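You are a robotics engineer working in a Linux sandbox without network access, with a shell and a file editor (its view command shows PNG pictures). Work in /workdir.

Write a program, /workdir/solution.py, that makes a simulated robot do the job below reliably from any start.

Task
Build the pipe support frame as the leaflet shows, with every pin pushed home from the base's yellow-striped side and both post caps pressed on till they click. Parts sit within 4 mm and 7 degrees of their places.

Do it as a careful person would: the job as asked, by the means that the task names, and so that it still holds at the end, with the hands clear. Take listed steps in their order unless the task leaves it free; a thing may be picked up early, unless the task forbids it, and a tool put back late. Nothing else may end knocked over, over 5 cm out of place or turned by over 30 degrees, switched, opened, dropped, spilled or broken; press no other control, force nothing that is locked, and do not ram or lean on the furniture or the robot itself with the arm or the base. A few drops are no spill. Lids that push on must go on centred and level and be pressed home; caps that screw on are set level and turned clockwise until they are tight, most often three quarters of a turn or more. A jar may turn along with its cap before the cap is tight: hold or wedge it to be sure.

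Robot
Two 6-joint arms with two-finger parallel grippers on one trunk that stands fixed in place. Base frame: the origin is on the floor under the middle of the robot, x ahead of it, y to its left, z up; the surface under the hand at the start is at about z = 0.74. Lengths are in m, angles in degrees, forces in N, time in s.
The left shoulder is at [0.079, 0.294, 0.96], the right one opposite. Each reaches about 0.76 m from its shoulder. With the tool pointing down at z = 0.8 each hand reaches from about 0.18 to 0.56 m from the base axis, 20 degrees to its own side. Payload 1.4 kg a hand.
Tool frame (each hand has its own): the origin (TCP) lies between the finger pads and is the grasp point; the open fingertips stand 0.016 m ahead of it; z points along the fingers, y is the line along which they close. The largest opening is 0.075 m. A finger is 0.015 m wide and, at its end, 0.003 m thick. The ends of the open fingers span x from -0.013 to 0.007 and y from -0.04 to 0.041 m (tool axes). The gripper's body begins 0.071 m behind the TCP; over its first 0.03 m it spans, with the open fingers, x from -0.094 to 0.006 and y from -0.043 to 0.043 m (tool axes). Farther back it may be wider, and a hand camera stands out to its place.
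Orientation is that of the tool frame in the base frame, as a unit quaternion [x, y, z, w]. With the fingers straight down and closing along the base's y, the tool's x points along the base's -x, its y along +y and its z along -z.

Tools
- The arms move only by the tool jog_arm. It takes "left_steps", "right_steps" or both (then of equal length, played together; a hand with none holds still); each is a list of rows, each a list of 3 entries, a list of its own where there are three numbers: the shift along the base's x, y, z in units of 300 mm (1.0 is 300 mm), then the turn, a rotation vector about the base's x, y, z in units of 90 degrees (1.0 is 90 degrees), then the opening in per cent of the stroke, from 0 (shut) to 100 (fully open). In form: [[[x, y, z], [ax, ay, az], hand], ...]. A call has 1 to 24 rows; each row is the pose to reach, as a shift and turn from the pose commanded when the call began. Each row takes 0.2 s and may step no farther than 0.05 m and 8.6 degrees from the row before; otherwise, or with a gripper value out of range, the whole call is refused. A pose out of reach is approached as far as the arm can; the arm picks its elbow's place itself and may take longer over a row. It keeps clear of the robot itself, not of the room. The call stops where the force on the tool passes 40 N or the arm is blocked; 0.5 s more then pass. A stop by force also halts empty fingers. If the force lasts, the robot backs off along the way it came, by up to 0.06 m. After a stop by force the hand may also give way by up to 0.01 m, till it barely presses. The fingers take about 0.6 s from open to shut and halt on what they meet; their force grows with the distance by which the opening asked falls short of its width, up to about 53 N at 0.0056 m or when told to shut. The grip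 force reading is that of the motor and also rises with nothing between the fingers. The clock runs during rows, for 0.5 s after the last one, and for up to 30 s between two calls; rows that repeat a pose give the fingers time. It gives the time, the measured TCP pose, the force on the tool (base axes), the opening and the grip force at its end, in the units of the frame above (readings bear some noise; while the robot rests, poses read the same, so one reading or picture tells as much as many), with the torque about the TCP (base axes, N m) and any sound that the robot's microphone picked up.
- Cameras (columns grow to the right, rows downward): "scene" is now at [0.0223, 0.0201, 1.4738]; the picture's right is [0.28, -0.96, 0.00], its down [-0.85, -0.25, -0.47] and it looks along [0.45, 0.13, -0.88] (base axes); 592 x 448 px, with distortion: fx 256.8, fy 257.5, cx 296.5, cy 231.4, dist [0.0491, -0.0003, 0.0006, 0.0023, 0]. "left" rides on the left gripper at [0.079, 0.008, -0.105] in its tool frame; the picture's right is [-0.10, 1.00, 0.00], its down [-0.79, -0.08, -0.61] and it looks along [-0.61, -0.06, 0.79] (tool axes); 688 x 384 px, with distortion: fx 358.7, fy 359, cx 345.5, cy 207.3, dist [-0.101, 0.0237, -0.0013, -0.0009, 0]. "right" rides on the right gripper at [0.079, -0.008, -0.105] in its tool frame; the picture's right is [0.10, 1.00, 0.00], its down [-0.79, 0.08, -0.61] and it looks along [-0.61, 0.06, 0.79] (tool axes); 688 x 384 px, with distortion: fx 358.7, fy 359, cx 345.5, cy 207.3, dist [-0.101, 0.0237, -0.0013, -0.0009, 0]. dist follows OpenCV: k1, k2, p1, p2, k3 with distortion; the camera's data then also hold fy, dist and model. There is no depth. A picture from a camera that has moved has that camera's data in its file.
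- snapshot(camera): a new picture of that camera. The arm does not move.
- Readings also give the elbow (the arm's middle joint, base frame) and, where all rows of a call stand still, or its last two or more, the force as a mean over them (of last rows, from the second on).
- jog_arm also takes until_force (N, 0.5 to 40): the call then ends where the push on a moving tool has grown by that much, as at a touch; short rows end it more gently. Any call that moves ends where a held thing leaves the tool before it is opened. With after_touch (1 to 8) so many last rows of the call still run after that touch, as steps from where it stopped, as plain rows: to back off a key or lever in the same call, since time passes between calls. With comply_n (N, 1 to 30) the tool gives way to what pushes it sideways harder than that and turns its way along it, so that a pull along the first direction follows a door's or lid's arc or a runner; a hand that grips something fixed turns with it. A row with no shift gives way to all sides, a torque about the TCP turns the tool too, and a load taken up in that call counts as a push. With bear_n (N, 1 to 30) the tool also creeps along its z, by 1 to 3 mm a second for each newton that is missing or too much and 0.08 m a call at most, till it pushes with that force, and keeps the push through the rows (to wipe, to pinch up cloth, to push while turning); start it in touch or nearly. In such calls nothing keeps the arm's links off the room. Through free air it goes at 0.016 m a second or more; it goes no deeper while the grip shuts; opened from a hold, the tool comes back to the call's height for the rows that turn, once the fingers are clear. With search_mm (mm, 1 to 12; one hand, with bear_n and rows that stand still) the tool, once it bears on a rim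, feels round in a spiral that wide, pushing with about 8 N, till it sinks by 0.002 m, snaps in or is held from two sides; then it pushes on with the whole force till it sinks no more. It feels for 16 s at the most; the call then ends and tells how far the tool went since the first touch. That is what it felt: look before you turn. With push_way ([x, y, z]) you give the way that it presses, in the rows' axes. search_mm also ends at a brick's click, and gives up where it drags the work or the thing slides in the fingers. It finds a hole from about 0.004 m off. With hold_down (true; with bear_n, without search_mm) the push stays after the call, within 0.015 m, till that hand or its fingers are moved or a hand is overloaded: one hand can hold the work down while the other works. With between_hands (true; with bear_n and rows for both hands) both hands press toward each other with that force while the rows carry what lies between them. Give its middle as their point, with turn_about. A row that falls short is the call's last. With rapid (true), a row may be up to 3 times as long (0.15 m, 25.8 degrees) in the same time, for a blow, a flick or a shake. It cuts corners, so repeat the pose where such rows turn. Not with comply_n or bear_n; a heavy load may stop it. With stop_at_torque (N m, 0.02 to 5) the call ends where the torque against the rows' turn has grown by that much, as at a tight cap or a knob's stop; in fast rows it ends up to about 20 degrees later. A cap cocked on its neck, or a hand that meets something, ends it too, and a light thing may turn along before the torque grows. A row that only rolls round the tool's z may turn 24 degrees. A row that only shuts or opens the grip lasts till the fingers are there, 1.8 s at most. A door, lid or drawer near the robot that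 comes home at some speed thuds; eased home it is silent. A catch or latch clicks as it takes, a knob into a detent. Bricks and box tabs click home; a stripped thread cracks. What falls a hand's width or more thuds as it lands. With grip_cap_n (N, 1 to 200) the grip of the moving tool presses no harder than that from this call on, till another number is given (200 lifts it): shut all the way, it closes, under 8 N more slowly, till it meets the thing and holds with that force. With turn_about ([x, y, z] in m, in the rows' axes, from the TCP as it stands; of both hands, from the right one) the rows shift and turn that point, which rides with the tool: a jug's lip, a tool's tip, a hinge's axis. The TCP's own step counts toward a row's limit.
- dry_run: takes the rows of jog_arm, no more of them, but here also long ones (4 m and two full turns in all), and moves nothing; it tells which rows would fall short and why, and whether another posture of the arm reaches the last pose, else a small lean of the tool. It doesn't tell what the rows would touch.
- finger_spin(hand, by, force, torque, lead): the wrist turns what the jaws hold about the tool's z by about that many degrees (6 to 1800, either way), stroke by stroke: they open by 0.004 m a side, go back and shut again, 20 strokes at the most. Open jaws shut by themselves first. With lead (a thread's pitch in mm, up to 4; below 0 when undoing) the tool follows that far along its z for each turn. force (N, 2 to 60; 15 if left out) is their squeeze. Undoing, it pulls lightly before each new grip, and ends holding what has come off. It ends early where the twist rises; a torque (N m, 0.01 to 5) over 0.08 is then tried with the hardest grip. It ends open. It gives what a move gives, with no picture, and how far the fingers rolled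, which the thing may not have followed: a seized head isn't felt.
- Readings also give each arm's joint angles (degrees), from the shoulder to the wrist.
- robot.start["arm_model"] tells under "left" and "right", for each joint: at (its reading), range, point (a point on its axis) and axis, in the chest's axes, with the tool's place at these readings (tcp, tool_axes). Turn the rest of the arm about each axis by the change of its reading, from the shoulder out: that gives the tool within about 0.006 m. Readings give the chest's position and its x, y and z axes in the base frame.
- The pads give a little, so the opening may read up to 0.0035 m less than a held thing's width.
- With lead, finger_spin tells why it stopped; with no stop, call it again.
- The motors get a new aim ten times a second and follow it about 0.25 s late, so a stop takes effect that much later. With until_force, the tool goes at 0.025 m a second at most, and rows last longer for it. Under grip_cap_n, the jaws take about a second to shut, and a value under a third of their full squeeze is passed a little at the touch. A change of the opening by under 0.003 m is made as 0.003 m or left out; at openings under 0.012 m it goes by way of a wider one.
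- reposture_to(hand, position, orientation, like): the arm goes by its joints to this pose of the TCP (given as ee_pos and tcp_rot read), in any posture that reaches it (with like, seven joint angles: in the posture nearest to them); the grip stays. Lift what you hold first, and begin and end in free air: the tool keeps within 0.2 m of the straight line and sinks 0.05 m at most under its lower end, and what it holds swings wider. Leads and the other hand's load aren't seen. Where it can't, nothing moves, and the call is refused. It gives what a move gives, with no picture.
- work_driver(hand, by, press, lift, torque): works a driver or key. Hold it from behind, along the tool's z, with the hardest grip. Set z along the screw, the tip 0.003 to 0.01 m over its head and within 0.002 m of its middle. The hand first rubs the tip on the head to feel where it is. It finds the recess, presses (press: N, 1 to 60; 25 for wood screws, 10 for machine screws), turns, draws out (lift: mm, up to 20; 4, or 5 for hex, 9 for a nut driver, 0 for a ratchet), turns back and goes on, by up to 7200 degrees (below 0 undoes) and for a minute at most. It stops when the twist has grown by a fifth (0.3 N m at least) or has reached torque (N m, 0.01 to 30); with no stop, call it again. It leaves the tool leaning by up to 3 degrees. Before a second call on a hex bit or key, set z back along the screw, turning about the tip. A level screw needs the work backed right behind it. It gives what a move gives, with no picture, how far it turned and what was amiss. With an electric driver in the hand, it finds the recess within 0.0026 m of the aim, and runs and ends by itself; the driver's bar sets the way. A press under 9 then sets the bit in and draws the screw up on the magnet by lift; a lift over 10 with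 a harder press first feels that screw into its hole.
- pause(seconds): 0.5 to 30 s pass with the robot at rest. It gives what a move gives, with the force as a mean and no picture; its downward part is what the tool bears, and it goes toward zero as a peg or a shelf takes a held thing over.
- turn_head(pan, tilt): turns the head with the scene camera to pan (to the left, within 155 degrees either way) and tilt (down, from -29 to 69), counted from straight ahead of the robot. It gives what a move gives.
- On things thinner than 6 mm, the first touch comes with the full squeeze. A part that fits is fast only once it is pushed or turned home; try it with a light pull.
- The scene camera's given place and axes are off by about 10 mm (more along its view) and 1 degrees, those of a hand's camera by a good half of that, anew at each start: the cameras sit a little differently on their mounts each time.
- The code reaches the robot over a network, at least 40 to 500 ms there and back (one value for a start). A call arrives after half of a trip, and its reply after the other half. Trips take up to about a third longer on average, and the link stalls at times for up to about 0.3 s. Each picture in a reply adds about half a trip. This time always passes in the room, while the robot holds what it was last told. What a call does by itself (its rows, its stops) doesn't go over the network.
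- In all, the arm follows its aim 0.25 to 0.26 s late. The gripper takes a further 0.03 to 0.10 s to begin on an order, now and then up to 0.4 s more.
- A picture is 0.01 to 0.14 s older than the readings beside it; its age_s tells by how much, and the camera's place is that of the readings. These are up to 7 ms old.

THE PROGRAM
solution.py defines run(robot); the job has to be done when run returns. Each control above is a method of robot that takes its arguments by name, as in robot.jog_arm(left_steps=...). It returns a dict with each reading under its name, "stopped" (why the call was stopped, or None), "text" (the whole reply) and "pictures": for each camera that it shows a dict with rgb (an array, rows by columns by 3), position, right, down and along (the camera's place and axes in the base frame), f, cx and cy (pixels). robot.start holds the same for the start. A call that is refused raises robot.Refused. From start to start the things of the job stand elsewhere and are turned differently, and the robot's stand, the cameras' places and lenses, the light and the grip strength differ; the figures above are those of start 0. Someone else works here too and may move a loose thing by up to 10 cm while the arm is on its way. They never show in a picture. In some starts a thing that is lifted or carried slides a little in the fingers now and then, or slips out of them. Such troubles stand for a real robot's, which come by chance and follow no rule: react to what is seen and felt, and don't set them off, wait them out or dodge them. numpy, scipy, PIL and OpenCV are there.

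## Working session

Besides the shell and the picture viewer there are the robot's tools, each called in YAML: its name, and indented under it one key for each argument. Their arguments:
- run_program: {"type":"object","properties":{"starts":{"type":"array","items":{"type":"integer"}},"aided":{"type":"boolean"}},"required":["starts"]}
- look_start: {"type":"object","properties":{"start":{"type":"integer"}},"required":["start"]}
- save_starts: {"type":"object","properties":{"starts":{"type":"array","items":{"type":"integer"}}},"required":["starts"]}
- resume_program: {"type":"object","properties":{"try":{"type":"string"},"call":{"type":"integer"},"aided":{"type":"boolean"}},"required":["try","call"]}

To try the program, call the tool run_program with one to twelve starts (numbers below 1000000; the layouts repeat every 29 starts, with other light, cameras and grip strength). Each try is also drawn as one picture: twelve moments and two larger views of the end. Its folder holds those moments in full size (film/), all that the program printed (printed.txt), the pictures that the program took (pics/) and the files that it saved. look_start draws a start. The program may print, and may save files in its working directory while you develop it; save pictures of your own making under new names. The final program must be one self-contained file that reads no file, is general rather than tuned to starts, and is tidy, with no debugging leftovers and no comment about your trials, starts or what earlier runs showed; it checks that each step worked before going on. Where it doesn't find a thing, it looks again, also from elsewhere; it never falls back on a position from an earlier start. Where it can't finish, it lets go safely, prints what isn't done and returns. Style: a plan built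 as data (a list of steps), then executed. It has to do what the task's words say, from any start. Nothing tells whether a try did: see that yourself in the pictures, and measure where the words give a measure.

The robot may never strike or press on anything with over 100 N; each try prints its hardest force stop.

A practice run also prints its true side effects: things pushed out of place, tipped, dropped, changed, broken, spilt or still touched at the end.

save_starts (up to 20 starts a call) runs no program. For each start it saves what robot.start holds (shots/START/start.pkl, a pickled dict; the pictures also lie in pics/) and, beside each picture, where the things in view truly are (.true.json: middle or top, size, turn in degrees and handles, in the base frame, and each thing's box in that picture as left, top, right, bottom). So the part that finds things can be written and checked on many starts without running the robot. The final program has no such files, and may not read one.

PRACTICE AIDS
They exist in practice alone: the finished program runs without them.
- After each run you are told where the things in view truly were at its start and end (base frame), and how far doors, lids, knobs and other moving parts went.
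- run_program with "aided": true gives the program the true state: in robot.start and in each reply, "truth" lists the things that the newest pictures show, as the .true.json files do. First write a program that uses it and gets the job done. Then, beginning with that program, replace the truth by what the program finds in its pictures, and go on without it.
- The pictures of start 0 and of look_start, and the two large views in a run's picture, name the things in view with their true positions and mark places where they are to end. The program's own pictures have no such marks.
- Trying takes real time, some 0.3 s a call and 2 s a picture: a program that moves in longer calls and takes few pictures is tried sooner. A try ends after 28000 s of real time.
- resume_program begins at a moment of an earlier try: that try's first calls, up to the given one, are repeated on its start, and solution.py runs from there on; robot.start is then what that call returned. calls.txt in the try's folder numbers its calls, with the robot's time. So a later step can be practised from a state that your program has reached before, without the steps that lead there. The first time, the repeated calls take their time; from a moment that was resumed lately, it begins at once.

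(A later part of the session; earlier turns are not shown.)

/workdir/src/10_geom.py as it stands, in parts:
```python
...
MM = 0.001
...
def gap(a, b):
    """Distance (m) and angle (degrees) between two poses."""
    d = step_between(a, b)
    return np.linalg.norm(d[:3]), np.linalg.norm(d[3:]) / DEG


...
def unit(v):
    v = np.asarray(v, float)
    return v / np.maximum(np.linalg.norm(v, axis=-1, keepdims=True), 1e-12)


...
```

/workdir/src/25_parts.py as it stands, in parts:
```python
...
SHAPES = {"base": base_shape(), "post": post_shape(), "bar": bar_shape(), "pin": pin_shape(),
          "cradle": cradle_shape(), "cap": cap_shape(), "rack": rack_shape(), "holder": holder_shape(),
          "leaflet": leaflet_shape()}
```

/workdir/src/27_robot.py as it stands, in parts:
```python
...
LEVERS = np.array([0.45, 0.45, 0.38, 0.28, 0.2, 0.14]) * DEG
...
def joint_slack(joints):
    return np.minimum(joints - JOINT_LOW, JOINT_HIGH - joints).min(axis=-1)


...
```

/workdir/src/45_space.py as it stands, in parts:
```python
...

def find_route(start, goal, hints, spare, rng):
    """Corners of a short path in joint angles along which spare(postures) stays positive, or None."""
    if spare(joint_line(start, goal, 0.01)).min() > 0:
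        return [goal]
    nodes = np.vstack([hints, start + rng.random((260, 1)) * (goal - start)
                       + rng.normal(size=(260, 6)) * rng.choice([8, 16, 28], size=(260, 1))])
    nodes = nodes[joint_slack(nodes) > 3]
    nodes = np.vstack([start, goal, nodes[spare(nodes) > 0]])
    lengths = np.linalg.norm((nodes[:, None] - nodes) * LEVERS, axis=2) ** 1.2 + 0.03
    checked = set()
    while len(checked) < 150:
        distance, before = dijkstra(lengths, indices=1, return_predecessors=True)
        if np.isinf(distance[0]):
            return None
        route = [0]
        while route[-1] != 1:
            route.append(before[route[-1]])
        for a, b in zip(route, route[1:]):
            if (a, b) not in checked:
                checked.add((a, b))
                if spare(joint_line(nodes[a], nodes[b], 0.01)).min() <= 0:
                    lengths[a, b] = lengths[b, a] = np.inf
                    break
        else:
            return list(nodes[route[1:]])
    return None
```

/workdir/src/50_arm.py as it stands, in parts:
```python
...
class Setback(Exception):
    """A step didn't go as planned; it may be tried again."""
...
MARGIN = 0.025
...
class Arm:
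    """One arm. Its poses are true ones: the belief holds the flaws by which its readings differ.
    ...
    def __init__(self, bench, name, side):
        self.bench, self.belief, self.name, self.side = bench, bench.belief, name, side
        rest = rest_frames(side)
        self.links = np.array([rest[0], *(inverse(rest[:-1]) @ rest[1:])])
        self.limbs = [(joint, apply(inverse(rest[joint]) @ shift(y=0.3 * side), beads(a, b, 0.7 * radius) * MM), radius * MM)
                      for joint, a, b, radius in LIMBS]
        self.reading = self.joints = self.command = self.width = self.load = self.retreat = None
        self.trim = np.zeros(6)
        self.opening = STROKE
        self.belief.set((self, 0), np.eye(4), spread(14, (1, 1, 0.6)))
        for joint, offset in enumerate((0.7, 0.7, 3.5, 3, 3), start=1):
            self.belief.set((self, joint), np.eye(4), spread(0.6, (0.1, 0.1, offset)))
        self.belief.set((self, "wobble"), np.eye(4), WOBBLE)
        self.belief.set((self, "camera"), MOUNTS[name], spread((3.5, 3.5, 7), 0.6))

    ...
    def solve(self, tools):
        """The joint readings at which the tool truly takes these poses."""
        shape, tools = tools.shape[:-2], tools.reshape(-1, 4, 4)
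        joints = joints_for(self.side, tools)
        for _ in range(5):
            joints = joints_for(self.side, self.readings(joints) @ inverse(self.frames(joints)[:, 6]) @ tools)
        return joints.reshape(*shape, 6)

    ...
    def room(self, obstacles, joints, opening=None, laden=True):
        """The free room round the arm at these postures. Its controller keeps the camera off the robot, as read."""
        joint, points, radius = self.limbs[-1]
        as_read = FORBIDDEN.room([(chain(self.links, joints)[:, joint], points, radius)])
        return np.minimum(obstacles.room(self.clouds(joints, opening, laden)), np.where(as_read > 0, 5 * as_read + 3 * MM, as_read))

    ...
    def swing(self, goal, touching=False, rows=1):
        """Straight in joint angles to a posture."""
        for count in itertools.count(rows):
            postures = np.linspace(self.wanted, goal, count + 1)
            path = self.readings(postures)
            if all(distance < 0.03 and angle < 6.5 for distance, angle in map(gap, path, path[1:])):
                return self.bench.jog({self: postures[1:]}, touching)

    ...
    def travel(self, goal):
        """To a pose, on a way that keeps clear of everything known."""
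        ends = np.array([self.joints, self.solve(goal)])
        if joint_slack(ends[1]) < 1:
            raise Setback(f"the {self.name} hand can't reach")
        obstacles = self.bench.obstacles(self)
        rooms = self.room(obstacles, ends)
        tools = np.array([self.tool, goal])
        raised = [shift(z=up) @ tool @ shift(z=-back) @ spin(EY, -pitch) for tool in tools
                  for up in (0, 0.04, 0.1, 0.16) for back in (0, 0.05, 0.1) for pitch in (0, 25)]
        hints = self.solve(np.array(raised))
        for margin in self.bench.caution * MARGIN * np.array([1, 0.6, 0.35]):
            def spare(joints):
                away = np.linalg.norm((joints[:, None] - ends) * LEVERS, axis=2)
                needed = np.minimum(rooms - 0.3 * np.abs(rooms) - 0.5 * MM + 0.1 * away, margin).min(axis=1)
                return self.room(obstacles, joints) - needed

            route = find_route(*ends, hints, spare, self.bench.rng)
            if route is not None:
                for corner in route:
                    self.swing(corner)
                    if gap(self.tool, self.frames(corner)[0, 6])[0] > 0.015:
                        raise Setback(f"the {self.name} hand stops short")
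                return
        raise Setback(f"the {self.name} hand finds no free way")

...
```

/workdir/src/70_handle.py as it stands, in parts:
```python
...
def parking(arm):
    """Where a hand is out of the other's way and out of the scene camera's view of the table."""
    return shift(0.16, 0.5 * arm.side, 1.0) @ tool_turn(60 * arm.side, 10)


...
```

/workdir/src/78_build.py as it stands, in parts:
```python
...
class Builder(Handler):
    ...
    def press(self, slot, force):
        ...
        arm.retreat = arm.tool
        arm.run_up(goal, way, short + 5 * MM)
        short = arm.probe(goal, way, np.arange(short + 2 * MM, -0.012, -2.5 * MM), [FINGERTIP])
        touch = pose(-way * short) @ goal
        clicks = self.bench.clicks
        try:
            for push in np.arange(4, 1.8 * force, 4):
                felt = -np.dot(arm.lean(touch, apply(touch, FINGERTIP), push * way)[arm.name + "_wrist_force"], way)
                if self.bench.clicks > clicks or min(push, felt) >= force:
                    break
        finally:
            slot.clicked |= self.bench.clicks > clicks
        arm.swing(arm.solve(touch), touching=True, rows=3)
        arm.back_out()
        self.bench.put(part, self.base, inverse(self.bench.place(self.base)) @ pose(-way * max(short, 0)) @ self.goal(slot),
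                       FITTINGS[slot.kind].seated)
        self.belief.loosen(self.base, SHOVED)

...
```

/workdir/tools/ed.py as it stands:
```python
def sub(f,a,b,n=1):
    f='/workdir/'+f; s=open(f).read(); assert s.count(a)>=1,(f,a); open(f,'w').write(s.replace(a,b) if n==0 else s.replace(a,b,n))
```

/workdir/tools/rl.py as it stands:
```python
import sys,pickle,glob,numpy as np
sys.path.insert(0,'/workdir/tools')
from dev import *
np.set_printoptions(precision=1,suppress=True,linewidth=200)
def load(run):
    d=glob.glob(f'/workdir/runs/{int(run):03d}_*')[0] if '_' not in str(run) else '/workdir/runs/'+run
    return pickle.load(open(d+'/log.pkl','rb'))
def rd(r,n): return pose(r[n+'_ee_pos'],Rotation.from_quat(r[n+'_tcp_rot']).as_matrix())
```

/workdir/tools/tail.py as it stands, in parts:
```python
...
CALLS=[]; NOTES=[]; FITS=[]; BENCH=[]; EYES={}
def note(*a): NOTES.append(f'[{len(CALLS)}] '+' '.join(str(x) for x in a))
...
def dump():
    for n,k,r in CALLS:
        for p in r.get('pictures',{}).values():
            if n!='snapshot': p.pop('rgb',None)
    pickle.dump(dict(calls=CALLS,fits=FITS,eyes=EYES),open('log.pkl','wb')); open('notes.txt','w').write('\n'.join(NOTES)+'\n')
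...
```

```bash
cd /workdir; tools/n 013_start29 300 320 all; cat tools/show.py
```

```text
[305]      truth-belief pin [1. 3. 1.] tilt 95 95.5 yaw -177.0 -176.1
[305]    fit 305 right pin held n155 sup 0.65 sur 2.2 [-0.1 -0.3  0.5  0.   1.3 -0.4]
[305] travel right [0.286, 0.191, 0.788]
[310]      truth-belief pin [3. 0. 2.] tilt 88 90.1 yaw -80.0 -85.5
[310]    fit 310 right base  n32 sup 0.73 sur 3.5 [-0.6 -0.5 -0.5 -0.1  0.1  0.7]
[310]    fit 310 right pin held n154 sup 0.63 sur 0.4 [ 0.2 -0.1 -0.1  0.  -0.2 -0.1]
[312]      truth-belief pin [-1.  2.  1.] tilt 88 90.0 yaw -80.0 -84.9
[312]    fit 312 right base  n33 sup 0.79 sur 9.5 [-0.4  1.6 -0.9  0.  -0.   0. ]
[312]    fit 312 right pin held n154 sup 0.60 sur 0.2 [ 0.1 -0.1  0.   0.  -0.1 -0. ]
[312]   doubts_at_mouth -> [1.39]
[312] travel left [0.301, 0.248, 0.858]
[316]      truth-belief pin [1. 2. 1.] tilt 88 90.1 yaw -80.0 -85.0
[317]      truth-belief pin [1. 2. 1.] tilt 88 90.1 yaw -80.0 -85.0
[317]    fit 316 left base  n229 sup 0.85 sur 1.8 [-0.5 -0.3 -0.5 -0.1  0.1 -0.3]
[317]    fit 317 right base  n32 sup 0.88 sur 1.1 [-0.1  0.4 -0.3 -0.   0.   0. ]
[317]    fit 316 left pin held n162 sup 0.62 sur 8.8 [-0.   0.3 -0.6  0.1 -1.8  0.3]
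[317]    fit 317 right pin held n159 sup 0.63 sur 0.2 [-0.   0.1  0.   0.   0.   0. ]
[317]   doubts_at_mouth -> [0.49]
"show.py RUN cols call[:kind] ... : overlays of the fits (green fitted, magenta prior)"
from dev import *
import pickle
def runlog(run): return pickle.load(open(glob.glob(f'/workdir/runs/{int(run):03d}_*/log.pkl' if run.isdigit() else f'/workdir/runs/{run}/log.pkl')[0],'rb'))
def picture_of(L,call):
    name,kw,r=L['calls'][call]; return Picture(r['pictures'][kw['camera']])
def with_blockers(pic,f): pic.blockers=[(p,[Solid(c) for c in so],m) for p,so,m in f['blockers']]; return pic
if __name__=='__main__':
    L=runlog(sys.argv[1]); ims=[]; cols=int(sys.argv[2]); W=1500//cols
    for a in sys.argv[3:]:
        call,_,kind=a.partition(':'); call=int(call)-1; pic=picture_of(L,call)
        fs=[f for f in L['fits'] if f['call']==call and (not kind or f['kind']==kind.rstrip('!'))]
        flip=L['calls'][call][1]['camera']!='scene'
        if kind and fs:
            f=max(fs,key=lambda f:f['support']+f['held']); with_blockers(pic,f)
            im=draw(pic,[(SHAPES[f['kind']],f['place'])]+([(SHAPES[f['kind']],f['prior'])] if kind[-1]=='!' else []),size=(W,W*3//4),flip=flip,scale=4)
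        else:
            im=pic.rgb[:,:,::-1].copy(); im=cv2.resize(im,None,fx=2,fy=2,interpolation=cv2.INTER_CUBIC)
            for f in fs:
                if not f['wide']:
                    for p in Outline(with_blockers(pic,f),SHAPES[f['kind']],f['place']).pixels: cv2.circle(im,tuple(int(round(v)) for v in (p+.5)*2-.5),1,(0,255,0) if f['support']>.5 else (0,0,255),-1)
            im=cv2.resize(im,(W,W*im.shape[0]//im.shape[1]),interpolation=cv2.INTER_AREA); im=im[::-1,::-1].copy() if flip else im
        cv2.putText(im,a,(3,14),0,.5,(0,255,255)); ims.append(im)
    mont(ims,'/workdir/view/a.png',cols,1)
```

```bash
cd /workdir; tools/py tools/show.py 013_start29 2 317 316 317:pin 316:pin
```

```text
(no output)
```

View /workdir/view/a.png

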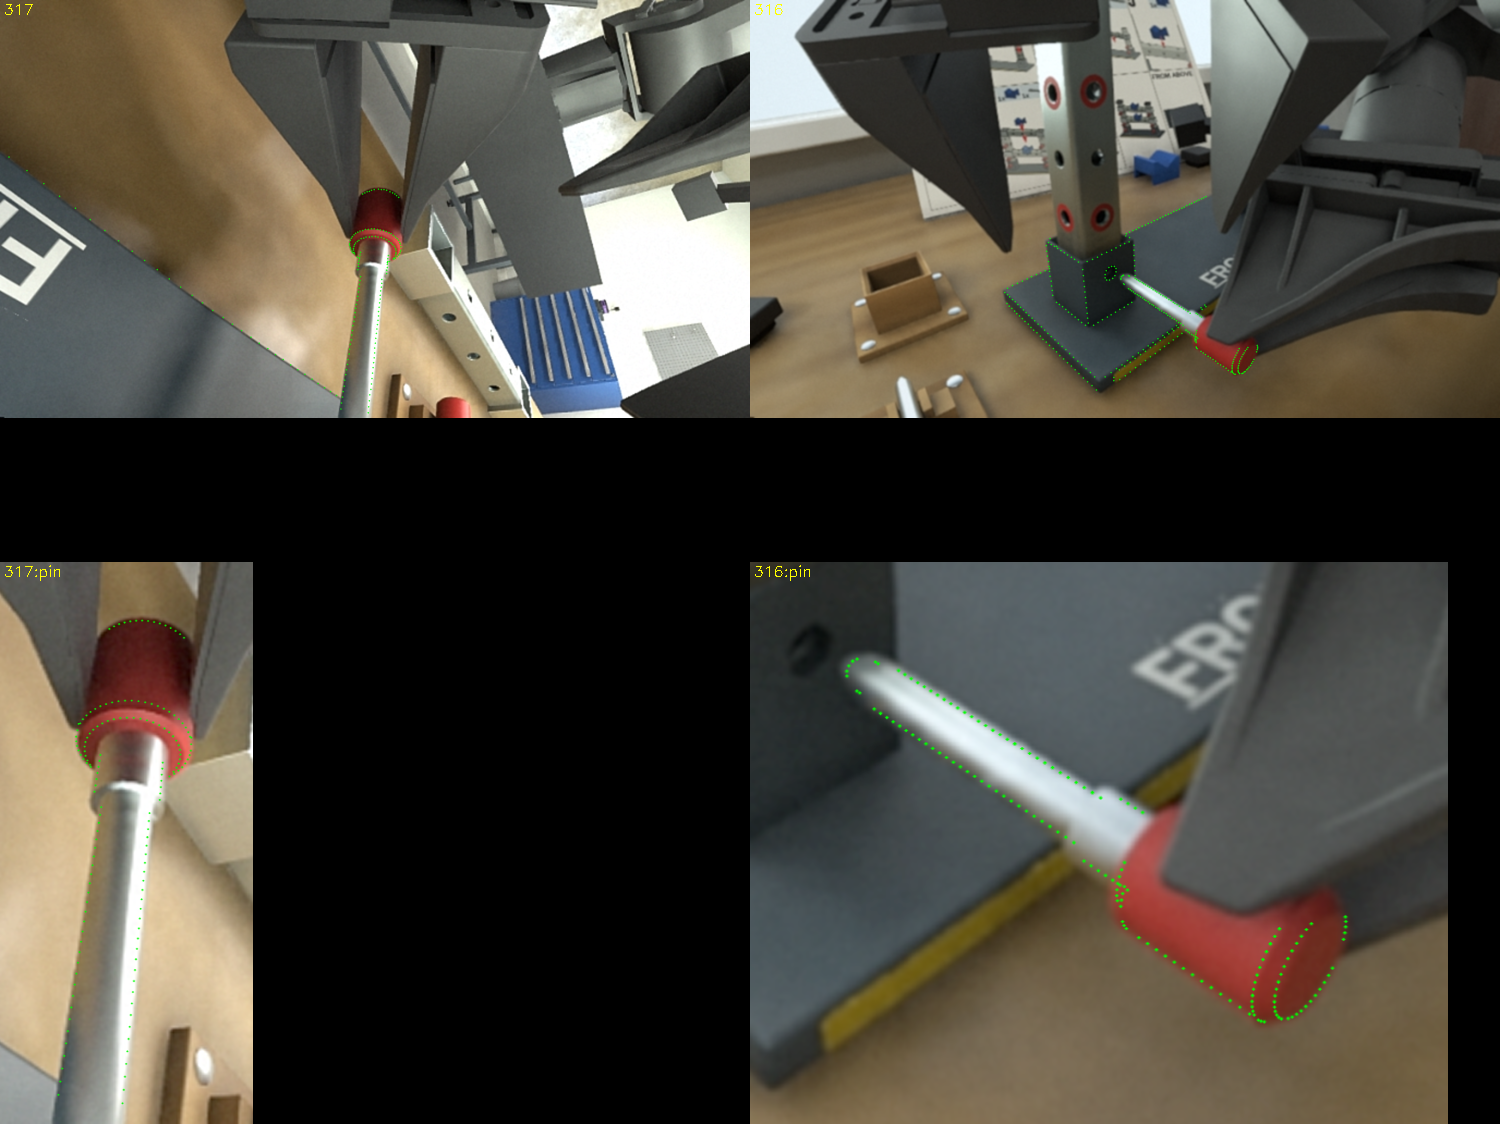

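```bash
cd /workdir; cat >> tools/tail.py <<'E'
BUILDER=[]; DUMPS=[0]
_binit=Builder.__init__
def binit(self,*a): _binit(self,*a); BUILDER.append(self)
Builder.__init__=binit
class _P(pickle.Pickler):
    def persistent_id(s,o):
        if isinstance(o,Shape): return ([k for k,v in SHAPES.items() if v is o]+[None])[0] and 'S:'+[k for k,v in SHAPES.items() if v is o][0]
        if isinstance(o,Logged): return 'robot'
        if isinstance(o,type) and o.__name__ in globals() and globals()[o.__name__] is o and o.__module__==Arm.__module__: return 'C:'+o.__name__
        if type(o).__name__=='function' and o.__name__=='<lambda>': return 'lambda'
_sinit=Setback.__init__
def sinit(self,*a):
    Exception.__init__(self,*a)
    if DUMPS[0]<8 and BUILDER:
        import sys
        DUMPS[0]+=1; loc={k:v for k,v in sys._getframe(1).f_locals.items() if not callable(v)}
        try: _P(open(f'state_{len(CALLS)}.pkl','wb')).dump((BUILDER[0],loc))
        except Exception as e: note('dump failed',e)
Setback.__init__=sinit
E
cat >> tools/rl.py <<'E'
import dev
class _U(pickle.Unpickler):
    def persistent_load(s,i):
        if i.startswith('S:'): return SHAPES[i[2:]]
        if i.startswith('C:'): return getattr(dev,i[2:])
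        return (lambda p:np.ones(p.shape[:-1],bool)) if i=='lambda' else None
def state(run,n): return _U(open(f'/workdir/runs/{run}/state_{n}.pkl','rb')).load()
E
cat > /tmp/e.py <<'E'
from ed import sub
sub('src/78_build.py','''                if self.bench.clicks > clicks or min(push, felt) >= force:
                    break
''','''                slipped = gap(arm.tool, touch)[0] > (4 + 0.35 * push) * MM
                if self.bench.clicks > clicks or min(push, felt) >= force or slipped:
                    break
''')
sub('src/45_space.py','''def find_route(''','''def way_out(posture, room, rng):
    """A trail of postures that leads from a tight place to where there is more room(postures)."""
    trail, best = [posture], room(posture[None])[0]
    for step in np.geomspace(0.004, 0.02, 12):
        if best > 0.03:
            break
        near = trail[-1] + step * unit(rng.normal(size=(40, 6))) / LEVERS
        rooms = np.where(joint_slack(near) > 1, room(near), -1)
        if rooms.max() > best:
            trail, best = trail + [near[rooms.argmax()]], rooms.max()
    return np.array(trail)


def find_route(''')
sub('src/50_arm.py','''        hints = self.solve(np.array(raised))
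        for margin in self.bench.caution * MARGIN * np.array([1, 0.6, 0.35]):
            def spare(joints):
                away = np.linalg.norm((joints[:, None] - ends) * LEVERS, axis=2)
                needed = np.minimum(rooms - 0.3 * np.abs(rooms) - 0.5 * MM + 0.1 * away, margin).min(axis=1)
''','''        trails = [way_out(end, partial(self.room, obstacles), self.bench.rng) for end in ends]
        hints = np.vstack([self.solve(np.array(raised)), self.solve(parking(self))[None], *trails, self.trail[-30:]])
        for margin in self.bench.caution * MARGIN * np.array([1, 0.6, 0.35, 0.2]):
            def spare(joints):
                away = np.linalg.norm((joints[:, None] - ends) * LEVERS, axis=2)
                needed = np.minimum(rooms - 0.3 * np.abs(rooms) - 0.5 * MM + 4 * margin * away, margin).min(axis=1)
''')
sub('src/50_arm.py','''        self.trim = np.zeros(6)
''','''        self.trim, self.trail = np.zeros(6), np.zeros((0, 6))
''')
sub('src/50_arm.py','''                for corner in route:
                    self.swing(corner)
''','''                self.trail = np.vstack([self.trail, ends[0], route])
                for corner in route:
                    self.swing(corner)
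''')
sub('src/45_space.py','nodes = nodes[joint_slack(nodes) > 3]','nodes = nodes[joint_slack(nodes) > 1]')
E
tools/py /tmp/e.py; tools/build.sh tools/tail.py tools/aided.py; tools/n 013_start30 1040 1062; tools/n 013_start33 505 548
```

```text
[1040]   probe -> short 1.4 side [-0.7 -0.1  0. ]
[1041]   lean -> 4 N read [2.5, 2.3, 7.3] off [-0.2 -0.9 -0.3 -0.1 -0.3 -0.1]
[1042]   lean -> 8 N read [-5.1, -4.3, 5.6] off [ 0.8 -0.4  0.3 -0.2  0.1 -0.1]
[1043]   lean -> 12 N read [-2.5, -1.9, 11.4] off [ 1.7 -0.3  1.  -0.2 -0.1 -0.3]
[1044]   lean -> 16 N read [-4.4, -3.6, 11.0] off [ 2.4 -0.6  1.9 -0.1  0.5 -0.1]
[1045] !! ['heard: snap']
[1045]   lean -> 20 N read [-3.6, -3.6, 15.4] off [ 3.3 -0.1  2.9 -0.   0.4 -0.4]
[1047] travel right [0.351, 0.032, 0.994]
[1050]   inspect -> cap on the left post [0.4 0.1 0.8]
[1050] mount ======== cap on the right post
[1050] take right cap cost 1.7 hold 15 [ 0.  0. 18.] lean 20 twin 2 cant 0 way 0
[1050] travel right [0.597, -0.399, 0.81]
[1058] PRINT fit the cap on the right post: the right hand can't reach
[1060] travel right [0.16, -0.5, 1.0]
[505]      truth-belief pin [ 1.  0. -0.] tilt 95 94.8 yaw 1.0 -1.5
[505] travel right [0.327, -0.038, 0.824]
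[509]      truth-belief pin [ 1. -1.  0.] tilt 90 90.1 yaw -96.0 -96.6
[511]      truth-belief pin [-1.  1.  0.] tilt 90 90.0 yaw -96.0 -97.2
[511]   doubts_at_mouth -> [0.44]
[537]   probe -> short -3.3 side [ 0.1  0.4 -0.4]
[539] travel right [0.405, -0.124, 0.872]
[541]   inspect -> pin at 65 mm in the right post [0.  0.3 3.1]
[541] mount ======== lower crossbar
[541] take left bar cost 2.9 hold 14 [-40.   0.  18.] lean 16 twin 1 cant 0 way 0
[541] travel right [0.16, -0.5, 1.0]
[542] travel left [0.256, 0.198, 0.812]
[544] PRINT fit the lower crossbar: a bar isn't where it was
[545] travel left [0.16, 0.5, 1.0]
[548] mount ======== lower crossbar
[548] take left bar cost 2.9 hold 14 [-40.   0.  18.] lean 16 twin 1 cant 0 way 0
[548] travel left [0.264, 0.288, 0.812]
```

run_program:
  starts: [29,31,36,38,39,40,43]
  aided: true

```text
start 29: the program ran to its end; ended at 806 s after 665 calls; force stops 0; side effects: none; picture: runs/014_start29/film.png
truly, at the start (base frame, m): frame base middle [0.395, 0.111, 0.768], turned -85.0 degrees; frame post middle [0.61, 0.325, 0.835], turned -10.0 degrees; frame pin middle [0.338, 0.432, 0.763], turned -90.0 degrees; frame pin middle [0.338, 0.38, 0.763], turned -90.0 degrees; frame pin middle [0.338, 0.328, 0.763], turned -90.0 degrees; frame crossbar middle [0.22, 0.391, 0.755], turned -92.0 degrees; pipe cradle middle [0.5, 0.008, 0.755], turned -98.0 degrees; frame post middle [0.277, 0.049, 0.835], turned -22.0 degrees; frame pin middle [0.338, -0.168, 0.763], turned -90.0 degrees; frame pin middle [0.338, -0.22, 0.763], turned -90.0 degrees; frame pin middle [0.338, -0.272, 0.763], turned -90.0 degrees; frame crossbar middle [0.192, -0.169, 0.755], turned -87.0 degrees; pipe cradle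 middle [0.494, -0.285, 0.755], turned 135.0 degrees; post cap middle [0.512, 0.415, 0.751], turned 144.0 degrees; post cap middle [0.291, -0.072, 0.751], turned 92.0 degrees; leaflet middle [0.689, 0.051, 0.873], turned -99.0 degrees
truly, at the end (base frame, m): frame base middle [0.395, 0.111, 0.768], turned -85.0 degrees; frame post middle [0.403, 0.012, 0.847], turned 5.0 degrees; frame pin middle [0.375, 0.21, 0.782], turned -78.0 degrees; frame pin middle [0.379, 0.21, 0.817], turned -87.0 degrees; frame pin middle [0.338, 0.328, 0.763], turned -90.0 degrees; frame crossbar middle [0.22, 0.391, 0.755], turned -92.0 degrees; pipe cradle middle [0.56, 0.0, 0.755], turned -90.0 degrees; frame post middle [0.387, 0.211, 0.847], turned 4.0 degrees; frame pin middle [0.391, 0.011, 0.782], turned -85.0 degrees; frame pin middle [0.396, 0.011, 0.817], turned -75.0 degrees; frame pin middle [0.338, -0.272, 0.763], turned -90.0 degrees; frame crossbar middle [0.192, -0.169, 0.755], turned -87.0 degrees; pipe cradle middle [0.494, -0.285, 0.755], turned 135.0 degrees; post cap middle [0.512, 0.415, 0.751], turned 144.0 degrees; post cap middle [0.261, -0.1, 0.751], turned 135.0 degrees; lock bolt middle [0.262, 0.644, 0.772], turned -90.0 degrees
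[362] fit the pin at 30 mm in the right post: the right hand finds no free way
[634] fit the lower crossbar: the left hand stops short
[641] fit the lower crossbar: the left hand stops short
[648] fit the lower crossbar: the left hand stops short
[655] fit the lower crossbar: the left hand stops short
[662] fit the lower crossbar: the left hand stops short
[665] Not done: fit the lower crossbar; fit the cradle on the lower crossbar; fit the pin at 135 mm in the left post; fit the pin at 135 mm in the right post; fit the upper crossbar; fit the cradle on the upper crossbar; fit the cap on the left post; fit the cap on the right post; check the pin at 30 mm in the left post; check the pin at 30 mm in the right post; check the pin at 65 mm in the left post; check the pin at 65 mm in the right post; check the cradle on the lower crossbar; check the pin at 135 mm in the left post; check the pin at 135 mm in the right post; check the cradle on the upper crossbar; clear the hands
cpu 61 calls 665

start 31: the program ran to its end; ended at 1629 s after 1307 calls; force stops 5, the hardest at 43 N; side effects: none; picture: runs/014_start31/film.png
truly, at the start (base frame, m): frame base middle [0.401, -0.056, 0.768], turned -172.0 degrees; frame post middle [0.261, 0.175, 0.835], turned 101.0 degrees; frame pin middle [0.388, 0.282, 0.763], turned -90.0 degrees; frame pin middle [0.388, 0.23, 0.763], turned -90.0 degrees; frame pin middle [0.388, 0.178, 0.763], turned -90.0 degrees; frame crossbar middle [0.428, 0.083, 0.755], turned -167.0 degrees; pipe cradle middle [0.497, 0.425, 0.755], turned -54.0 degrees; frame post middle [0.485, -0.458, 0.835], turned 26.0 degrees; frame pin middle [0.388, -0.318, 0.763], turned -90.0 degrees; frame pin middle [0.388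, -0.37, 0.763], turned -90.0 degrees; frame pin middle [0.388, -0.422, 0.763], turned -90.0 degrees; frame crossbar middle [0.275, -0.385, 0.755], turned -103.0 degrees; pipe cradle middle [0.684, -0.269, 0.755], turned 26.0 degrees; post cap middle [0.58, 0.269, 0.751], turned -116.0 degrees; post cap middle [0.396, -0.206, 0.751], turned 180.0 degrees; lock bolt middle [0.312, 0.494, 0.772], turned -90.0 degrees
truly, at the end (base frame, m): frame base middle [0.451, -0.107, 0.768], turned -85.0 degrees; frame post middle [0.443, -0.007, 0.847], turned 5.0 degrees; frame pin middle [0.434, -0.008, 0.886], turned -83.0 degrees; frame pin middle [0.434, -0.009, 0.816], turned -84.0 degrees; frame pin middle [0.43, -0.009, 0.782], turned -85.0 degrees; frame crossbar middle [0.452, -0.106, 0.906], turned 95.0 degrees; pipe cradle middle [0.453, -0.107, 0.854], turned -85.0 degrees; frame post middle [0.461, -0.206, 0.847], turned 95.0 degrees; frame pin middle [0.447, -0.207, 0.781], turned -83.0 degrees; frame pin middle [0.453, -0.207, 0.886], turned -84.0 degrees; frame pin middle [0.452, -0.207, 0.816], turned -85.0 degrees; frame crossbar middle [0.452, -0.107, 0.836], turned -85.0 degrees; pipe cradle middle [0.453, -0.106, 0.924], turned 96.0 degrees; post cap middle [0.461, -0.206, 0.945], turned 95.0 degrees; post cap middle [0.443, -0.007, 0.945], turned 5.0 degrees; lock bolt middle [0.312, 0.494, 0.772], turned -90.0 degrees
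[1014] fit the cap on the right post: stopped in row 3 (right hand): the force on the tool passed its limit at 40 N (the readings are from after the stop); the commanded pose is now the measured one
[1101] fit the cap on the right post: stopped in row 3 (right hand): the force on the tool passed its limit at 41 N (the readings are from after the stop); the commanded pose is now the measured one
[1158] fit the cap on the right post: stopped in row 3 (right hand): the force on the tool passed its limit at 41 N (the readings are from after the stop); the commanded pose is now the measured one
[1244] fit the cap on the right post: stopped in row 2 (right hand): the force on the tool passed its limit at 43 N (the readings are from after the stop); the commanded pose is now the measured one
[1302] fit the cap on the right post: stopped in row 3 (right hand): the force on the tool passed its limit at 40 N (the readings are from after the stop); the commanded pose is now the measured one
[1307] Not done: fit the cap on the right post; check the pin at 30 mm in the left post; check the pin at 30 mm in the right post; check the pin at 65 mm in the left post; check the pin at 65 mm in the right post; check the cradle on the lower crossbar; check the pin at 135 mm in the left post; check the pin at 135 mm in the right post; check the cradle on the upper crossbar; clear the hands
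cpu 92 calls 1307

start 36: the program ran to its end; ended at 293 s after 197 calls; force stops 11, the hardest at 55 N; side effects: gp cap1 is still touched; picture: runs/014_start36/film.png
truly, at the start (base frame, m): frame base middle [0.504, 0.014, 0.768], turned 134.0 degrees; frame post middle [0.519, 0.473, 0.835], turned 145.0 degrees; frame pin middle [0.438, 0.332, 0.763], turned -90.0 degrees; frame pin middle [0.438, 0.28, 0.763], turned -90.0 degrees; frame pin middle [0.438, 0.228, 0.763], turned -90.0 degrees; frame crossbar middle [0.286, 0.287, 0.755], turned -92.0 degrees; pipe cradle middle [0.62, 0.375, 0.755], turned 131.0 degrees; frame post middle [0.577, -0.342, 0.835], turned 106.0 degrees; frame pin middle [0.438, -0.268, 0.763], turned -90.0 degrees; frame pin middle [0.438, -0.32, 0.763], turned -90.0 degrees; frame pin middle [0.438, -0.372, 0.763], turned -90.0 degrees; frame crossbar middle [0.405, -0.177, 0.755], turned 179.0 degrees; pipe cradle middle [0.537, -0.431, 0.755], turned 56.0 degrees; post cap middle [0.407, 0.429, 0.751], turned 152.0 degrees; post cap middle [0.594, -0.177, 0.751], turned -49.0 degrees
truly, at the end (base frame, m): frame base middle [0.504, 0.014, 0.768], turned 134.0 degrees; frame post middle [0.519, 0.473, 0.835], turned 145.0 degrees; frame pin middle [0.438, 0.332, 0.763], turned -90.0 degrees; frame pin middle [0.438, 0.28, 0.763], turned -90.0 degrees; frame pin middle [0.438, 0.228, 0.763], turned -90.0 degrees; frame crossbar middle [0.286, 0.287, 0.755], turned -92.0 degrees; pipe cradle middle [0.62, 0.375, 0.755], turned 131.0 degrees; frame post middle [0.577, -0.342, 0.835], turned 106.0 degrees; frame pin middle [0.438, -0.268, 0.763], turned -90.0 degrees; frame pin middle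 [0.438, -0.32, 0.763], turned -90.0 degrees; frame pin middle [0.438, -0.372, 0.763], turned -90.0 degrees; frame crossbar middle [0.26, -0.222, 0.755], turned -90.0 degrees; pipe cradle middle [0.537, -0.431, 0.755], turned 56.0 degrees; post cap middle [0.407, 0.429, 0.751], turned 152.0 degrees; post cap middle [0.334, -0.298, 0.752], turned -90.0 degrees; lock bolt middle [0.362, 0.544, 0.772], turned -90.0 degrees
ase up with its striped side to the robot: stopped in row 1 (right hand): the force on the tool passed its limit at 51 N (the readings are from after the stop); the commanded pose is now the measured one
[140] set the base up with its striped side to the robot: stopped in row 1 (right hand): the force on the tool passed its limit at 44 N (the readings are from after the stop); the commanded pose is now the measured one
[149] set the base up with its striped side to the robot: stopped in row 1 (right hand): the force on the tool passed its limit at 48 N (the readings are from after the stop); the commanded pose is now the measured one
[159] set the base up with its striped side to the robot: stopped in row 1 (right hand): the force on the tool passed its limit at 55 N (the readings are from after the stop); the commanded pose is now the measured one
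[169] set the base up with its striped side to the robot: stopped in row 1 (right hand): the force on the tool passed its limit at 53 N (the readings are from after the stop); the commanded pose is now the measured one
[179] let go: stopped in row 1 (right hand): the force on the tool passed its limit at 46 N (the readings are from after the stop); the commanded pose is now the measured one
[188] let go: stopped in row 1 (right hand): the force on the tool passed its limit at 44 N (the readings are from after the stop); the commanded pose is now the measured one
[197] let go: stopped in row 1 (right hand): the force on the tool passed its limit at 44 N (the readings are from after the stop); the commanded pose is now the measured one
[197] Not done: set the base up with its striped side to the robot; fit the left post; fit the right post; fit the pin at 30 mm in the left post; fit the pin at 30 mm in the right post; fit the pin at 65 mm in the left post; fit the pin at 65 mm in the right post; fit the lower crossbar; fit the cradle on the lower crossbar; fit the pin at 135 mm in the left post; fit the pin at 135 mm in the right post; fit the upper crossbar; fit the cradle on the upper crossbar; fit the cap on the left post; fit the cap on the right post; check the pin at 30 mm in the left post; check the pin at 30 mm in the right post; check the pin at 65 mm in the left post; check the pin at 65 mm in the right post; check the cradle on the lower crossbar; check the pin at 135 mm in the left post; check the pin at 135 mm in the right post; check the cradle on the upper crossbar; clear the hands
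cpu 21 calls 197

start 38: the program ran to its end; ended at 151 s after 78 calls; force stops 1, the hardest at 40 N; side effects: none; picture: runs/014_start38/film.png
truly, at the start (base frame, m): frame base middle [0.349, 0.084, 0.768], turned -15.0 degrees; frame post middle [0.432, 0.416, 0.835], turned -177.0 degrees; frame pin middle [0.338, 0.382, 0.763], turned -90.0 degrees; frame pin middle [0.338, 0.33, 0.763], turned -90.0 degrees; frame pin middle [0.338, 0.278, 0.763], turned -90.0 degrees; frame crossbar middle [0.234, 0.312, 0.755], turned -90.0 degrees; pipe cradle middle [0.493, 0.427, 0.755], turned -114.0 degrees; frame post middle [0.643, -0.369, 0.835], turned 165.0 degrees; frame pin middle [0.338, -0.218, 0.763], turned -90.0 degrees; frame pin middle [0.338, -0.27, 0.763], turned -90.0 degrees; frame pin middle [0.338, -0.322, 0.763], turned -90.0 degrees; frame crossbar middle [0.212, -0.255, 0.755], turned -84.0 degrees; pipe cradle middle [0.451, -0.297, 0.755], turned 18.0 degrees; post cap middle [0.541, 0.246, 0.751], turned 113.0 degrees; post cap middle [0.31, -0.065, 0.751], turned -167.0 degrees; leaflet middle [0.643, -0.011, 0.873], turned -87.0 degrees
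truly, at the end (base frame, m): frame base middle [0.349, 0.084, 0.768], turned -15.0 degrees; frame post middle [0.432, 0.416, 0.835], turned -177.0 degrees; frame pin middle [0.338, 0.382, 0.763], turned -90.0 degrees; frame pin middle [0.338, 0.33, 0.763], turned -90.0 degrees; frame pin middle [0.338, 0.278, 0.763], turned -90.0 degrees; frame crossbar middle [0.234, 0.312, 0.755], turned -90.0 degrees; pipe cradle middle [0.493, 0.427, 0.755], turned -114.0 degrees; frame post middle [0.643, -0.369, 0.835], turned 165.0 degrees; frame pin middle [0.338, -0.218, 0.763], turned -90.0 degrees; frame pin middle [0.338, -0.27, 0.763], turned -90.0 degrees; frame pin middle [0.338, -0.322, 0.763], turned -90.0 degrees; frame crossbar middle [0.212, -0.255, 0.755], turned -84.0 degrees; pipe cradle middle [0.451, -0.297, 0.755], turned 18.0 degrees; post cap middle [0.541, 0.246, 0.751], turned 113.0 degrees; post cap middle [0.31, -0.065, 0.751], turned -167.0 degrees; lock bolt middle [0.262, 0.594, 0.772], turned -90.0 degrees
[56] set the base up with its striped side to the robot: stopped in row 2 (left hand): the force on the tool passed its limit at 40 N (the readings are from after the stop); the commanded pose is now the measured one
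[61] set the base up with its striped side to the robot: the left hand stops short
[63] set the base up with its striped side to the robot: the left hand stops short
[66] set the base up with its striped side to the robot: the left hand stops short
[68] set the base up with its striped side to the robot: the left hand stops short
[71] set the base up with its striped side to the robot: the left hand stops short
[73] set the base up with its striped side to the robot: the left hand stops short
[76] set the base up with its striped side to the robot: the left hand stops short
[78] let go: the left hand stops short
[78] Not done: set the base up with its striped side to the robot; fit the left post; fit the right post; fit the pin at 30 mm in the left post; fit the pin at 30 mm in the right post; fit the pin at 65 mm in the left post; fit the pin at 65 mm in the right post; fit the lower crossbar; fit the cradle on the lower crossbar; fit the pin at 135 mm in the left post; fit the pin at 135 mm in the right post; fit the upper crossbar; fit the cradle on the upper crossbar; fit the cap on the left post; fit the cap on the right post; check the pin at 30 mm in the left post; check the pin at 30 mm in the right post; check the pin at 65 mm in the left post; check the pin at 65 mm in the right post; check the cradle on the lower crossbar; check the pin at 135 mm in the left post; check the pin at 135 mm in the right post; check the cradle on the upper crossbar; clear the hands
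cpu 14 calls 78

start 39: the program ran to its end; ended at 1263 s after 964 calls; force stops 0; side effects: none; picture: runs/014_start39/film.png
truly, at the start (base frame, m): frame base middle [0.389, -0.067, 0.768], turned 31.0 degrees; frame post middle [0.634, 0.18, 0.799], turned -11.0 degrees; frame pin middle [0.388, 0.282, 0.763], turned -90.0 degrees; frame pin middle [0.388, 0.23, 0.763], turned -90.0 degrees; frame pin middle [0.388, 0.178, 0.763], turned -90.0 degrees; frame crossbar middle [0.277, 0.231, 0.755], turned -94.0 degrees; pipe cradle middle [0.586, 0.326, 0.755], turned 13.0 degrees; frame post middle [0.363, -0.248, 0.835], turned -86.0 degrees; frame pin middle [0.388, -0.318, 0.763], turned -90.0 degrees; frame pin middle [0.388, -0.37, 0.763], turned -90.0 degrees; frame pin middle [0.388, -0.422, 0.763], turned -90.0 degrees; frame crossbar middle [0.237, -0.378, 0.755], turned -87.0 degrees; pipe cradle middle [0.351, -0.482, 0.755], turned -135.0 degrees; post cap middle [0.588, 0.42, 0.751], turned -31.0 degrees; post cap middle [0.625, -0.465, 0.751], turned -134.0 degrees; leaflet middle [0.737, 0.008, 0.873], turned -101.0 degrees
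truly, at the end (base frame, m): frame base middle [0.447, -0.093, 0.768], turned -82.0 degrees; frame post middle [0.61, 0.276, 0.755], turned -123.0 degrees; frame pin middle [0.388, 0.282, 0.763], turned -90.0 degrees; frame pin middle [0.388, 0.23, 0.763], turned -90.0 degrees; frame pin middle [0.388, 0.178, 0.763], turned -90.0 degrees; frame crossbar middle [0.277, 0.231, 0.755], turned -94.0 degrees; pipe cradle middle [0.585, 0.326, 0.755], turned 13.0 degrees; frame post middle [0.433, 0.006, 0.847], turned 8.0 degrees; frame pin middle [0.388, -0.318, 0.763], turned -90.0 degrees; frame pin middle [0.388, -0.37, 0.763], turned -90.0 degrees; frame pin middle [0.388, -0.422, 0.763], turned -90.0 degrees; frame crossbar middle [0.237, -0.378, 0.755], turned -87.0 degrees; pipe cradle middle [0.351, -0.482, 0.755], turned -135.0 degrees; post cap middle [0.511, 0.397, 0.751], turned 0.0 degrees; post cap middle [0.625, -0.465, 0.751], turned -134.0 degrees; lock bolt middle [0.312, 0.494, 0.772], turned -90.0 degrees
[111] set the base up with its striped side to the robot: the left hand stops short
[157] fit the left post: a post isn't where it was
[170] fit the left post: a post isn't where it was
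[401] fit the right post: no post can be taken
[543] fit the right post: no post can be taken
[677] fit the right post: no post can be taken
[819] fit the right post: no post can be taken
[962] fit the right post: no post can be taken
[964] Not done: fit the right post; fit the pin at 30 mm in the left post; fit the pin at 30 mm in the right post; fit the pin at 65 mm in the left post; fit the pin at 65 mm in the right post; fit the lower crossbar; fit the cradle on the lower crossbar; fit the pin at 135 mm in the left post; fit the pin at 135 mm in the right post; fit the upper crossbar; fit the cradle on the upper crossbar; fit the cap on the left post; fit the cap on the right post; check the pin at 30 mm in the left post; check the pin at 30 mm in the right post; check the pin at 65 mm in the left post; check the pin at 65 mm in the right post; check the cradle on the lower crossbar; check the pin at 135 mm in the left post; check the pin at 135 mm in the right post; check the cradle on the upper crossbar; clear the hands
cpu 81 calls 964

start 40: the program ran to its end; ended at 393 s after 239 calls; force stops 0; side effects: none; picture: runs/014_start40/film.png
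truly, at the start (base frame, m): frame base middle [0.514, 0.089, 0.768], turned 88.0 degrees; frame post middle [0.65, 0.326, 0.835], turned 115.0 degrees; frame pin middle [0.388, 0.382, 0.763], turned -90.0 degrees; frame pin middle [0.388, 0.33, 0.763], turned -90.0 degrees; frame pin middle [0.388, 0.278, 0.763], turned -90.0 degrees; frame crossbar middle [0.288, 0.311, 0.755], turned -91.0 degrees; pipe cradle middle [0.526, 0.358, 0.755], turned 103.0 degrees; frame post middle [0.489, -0.094, 0.835], turned 81.0 degrees; frame pin middle [0.388, -0.218, 0.763], turned -90.0 degrees; frame pin middle [0.388, -0.27, 0.763], turned -90.0 degrees; frame pin middle [0.388, -0.322, 0.763], turned -90.0 degrees; frame crossbar middle [0.286, -0.176, 0.755], turned -100.0 degrees; pipe cradle middle [0.676, -0.333, 0.755], turned 97.0 degrees; post cap middle [0.315, 0.489, 0.751], turned 106.0 degrees; post cap middle [0.427, -0.126, 0.751], turned 171.0 degrees; leaflet middle [0.709, -0.001, 0.873], turned -89.0 degrees
truly, at the end (base frame, m): frame base middle [0.431, 0.076, 0.768], turned 171.0 degrees; frame post middle [0.65, 0.326, 0.835], turned 115.0 degrees; frame pin middle [0.388, 0.382, 0.763], turned -90.0 degrees; frame pin middle [0.388, 0.33, 0.763], turned -90.0 degrees; frame pin middle [0.388, 0.278, 0.763], turned -90.0 degrees; frame crossbar middle [0.288, 0.311, 0.755], turned -91.0 degrees; pipe cradle middle [0.526, 0.358, 0.755], turned 103.0 degrees; frame post middle [0.563, -0.121, 0.835], turned 91.0 degrees; frame pin middle [0.388, -0.218, 0.763], turned -90.0 degrees; frame pin middle [0.388, -0.27, 0.763], turned -90.0 degrees; frame pin middle [0.388, -0.322, 0.763], turned -90.0 degrees; frame crossbar middle [0.265,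 -0.174, 0.755], turned -90.0 degrees; pipe cradle middle [0.676, -0.333, 0.755], turned 97.0 degrees; post cap middle [0.315, 0.489, 0.751], turned 106.0 degrees; post cap middle [0.386, -0.149, 0.751], turned 90.0 degrees; lock bolt middle [0.312, 0.594, 0.772], turned -90.0 degrees
[175] set the base up with its striped side to the robot: the left hand stops short
[177] set the base up with its striped side to the robot: the left hand stops short
[197] set the base up with its striped side to the robot: something keeps the fingers off a bar
[201] set the base up with its striped side to the robot: the left hand stops short
[216] set the base up with its striped side to the robot: something keeps the fingers off a bar
[220] set the base up with its striped side to the robot: the left hand stops short
[235] set the base up with its striped side to the robot: something keeps the fingers off a bar
[239] set the base up with its striped side to the robot: the left hand stops short
[239] Not done: set the base up with its striped side to the robot; fit the left post; fit the right post; fit the pin at 30 mm in the left post; fit the pin at 30 mm in the right post; fit the pin at 65 mm in the left post; fit the pin at 65 mm in the right post; fit the lower crossbar; fit the cradle on the lower crossbar; fit the pin at 135 mm in the left post; fit the pin at 135 mm in the right post; fit the upper crossbar; fit the cradle on the upper crossbar; fit the cap on the left post; fit the cap on the right post; check the pin at 30 mm in the left post; check the pin at 30 mm in the right post; check the pin at 65 mm in the left post; check the pin at 65 mm in the right post; check the cradle on the lower crossbar; check the pin at 135 mm in the left post; check the pin at 135 mm in the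 right post; check the cradle on the upper crossbar; clear the hands
cpu 31 calls 239

start 43: the program ran to its end; ended at 261 s after 179 calls; force stops 0; side effects: none; picture: runs/014_start43/film.png
truly, at the start (base frame, m): frame base middle [0.573, -0.053, 0.768], turned -98.0 degrees; frame post middle [0.672, 0.25, 0.835], turned -106.0 degrees; frame pin middle [0.488, 0.282, 0.763], turned -90.0 degrees; frame pin middle [0.488, 0.23, 0.763], turned -90.0 degrees; frame pin middle [0.488, 0.178, 0.763], turned -90.0 degrees; frame crossbar middle [0.343, 0.107, 0.755], turned -96.0 degrees; pipe cradle middle [0.381, 0.358, 0.755], turned -9.0 degrees; frame post middle [0.405, -0.109, 0.835], turned 67.0 degrees; frame pin middle [0.488, -0.318, 0.763], turned -90.0 degrees; frame pin middle [0.488, -0.37, 0.763], turned -90.0 degrees; frame pin middle [0.488, -0.422, 0.763], turned -90.0 degrees; frame crossbar middle [0.381, -0.378, 0.755], turned -81.0 degrees; pipe cradle middle [0.434, -0.216, 0.755], turned -168.0 degrees; post cap middle [0.574, 0.213, 0.751], turned -150.0 degrees; post cap middle [0.577, -0.241, 0.751], turned 59.0 degrees; lock bolt middle [0.412, 0.494, 0.772], turned -90.0 degrees
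truly, at the end (base frame, m): frame base middle [0.573, -0.053, 0.768], turned -98.0 degrees; frame post middle [0.672, 0.25, 0.835], turned -106.0 degrees; frame pin middle [0.488, 0.282, 0.763], turned -90.0 degrees; frame pin middle [0.488, 0.23, 0.763], turned -90.0 degrees; frame pin middle [0.488, 0.178, 0.763], turned -90.0 degrees; frame crossbar middle [0.312, 0.2, 0.755], turned -91.0 degrees; pipe cradle middle [0.381, 0.358, 0.755], turned -9.0 degrees; frame post middle [0.311, -0.324, 0.835], turned 90.0 degrees; frame pin middle [0.488, -0.318, 0.763], turned -90.0 degrees; frame pin middle [0.488, -0.37, 0.763], turned -90.0 degrees; frame pin middle [0.488, -0.422, 0.763], turned -90.0 degrees; frame crossbar middle [0.381, -0.378, 0.755], turned -81.0 degrees; pipe cradle middle [0.311, -0.396, 0.755], turned 45.0 degrees; post cap middle [0.574, 0.213, 0.751], turned -150.0 degrees; post cap middle [0.582, -0.4, 0.751], turned 89.0 degrees; lock bolt middle [0.412, 0.494, 0.772], turned -90.0 degrees
[163] set the base up with its striped side to the robot: a bar can't be moved out of the way
[167] set the base up with its striped side to the robot: a bar can't be moved out of the way
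[169] set the base up with its striped side to the robot: a bar can't be moved out of the way
[171] set the base up with its striped side to the robot: a bar can't be moved out of the way
[173] set the base up with its striped side to the robot: a bar can't be moved out of the way
[175] set the base up with its striped side to the robot: a bar can't be moved out of the way
[177] set the base up with its striped side to the robot: a bar can't be moved out of the way
[179] set the base up with its striped side to the robot: a bar can't be moved out of the way
[179] Not done: set the base up with its striped side to the robot; fit the left post; fit the right post; fit the pin at 30 mm in the left post; fit the pin at 30 mm in the right post; fit the pin at 65 mm in the left post; fit the pin at 65 mm in the right post; fit the lower crossbar; fit the cradle on the lower crossbar; fit the pin at 135 mm in the left post; fit the pin at 135 mm in the right post; fit the upper crossbar; fit the cradle on the upper crossbar; fit the cap on the left post; fit the cap on the right post; check the pin at 30 mm in the left post; check the pin at 30 mm in the right post; check the pin at 65 mm in the left post; check the pin at 65 mm in the right post; check the cradle on the lower crossbar; check the pin at 135 mm in the left post; check the pin at 135 mm in the right post; check the cradle on the upper crossbar; clear the hands
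cpu 48 calls 179
```

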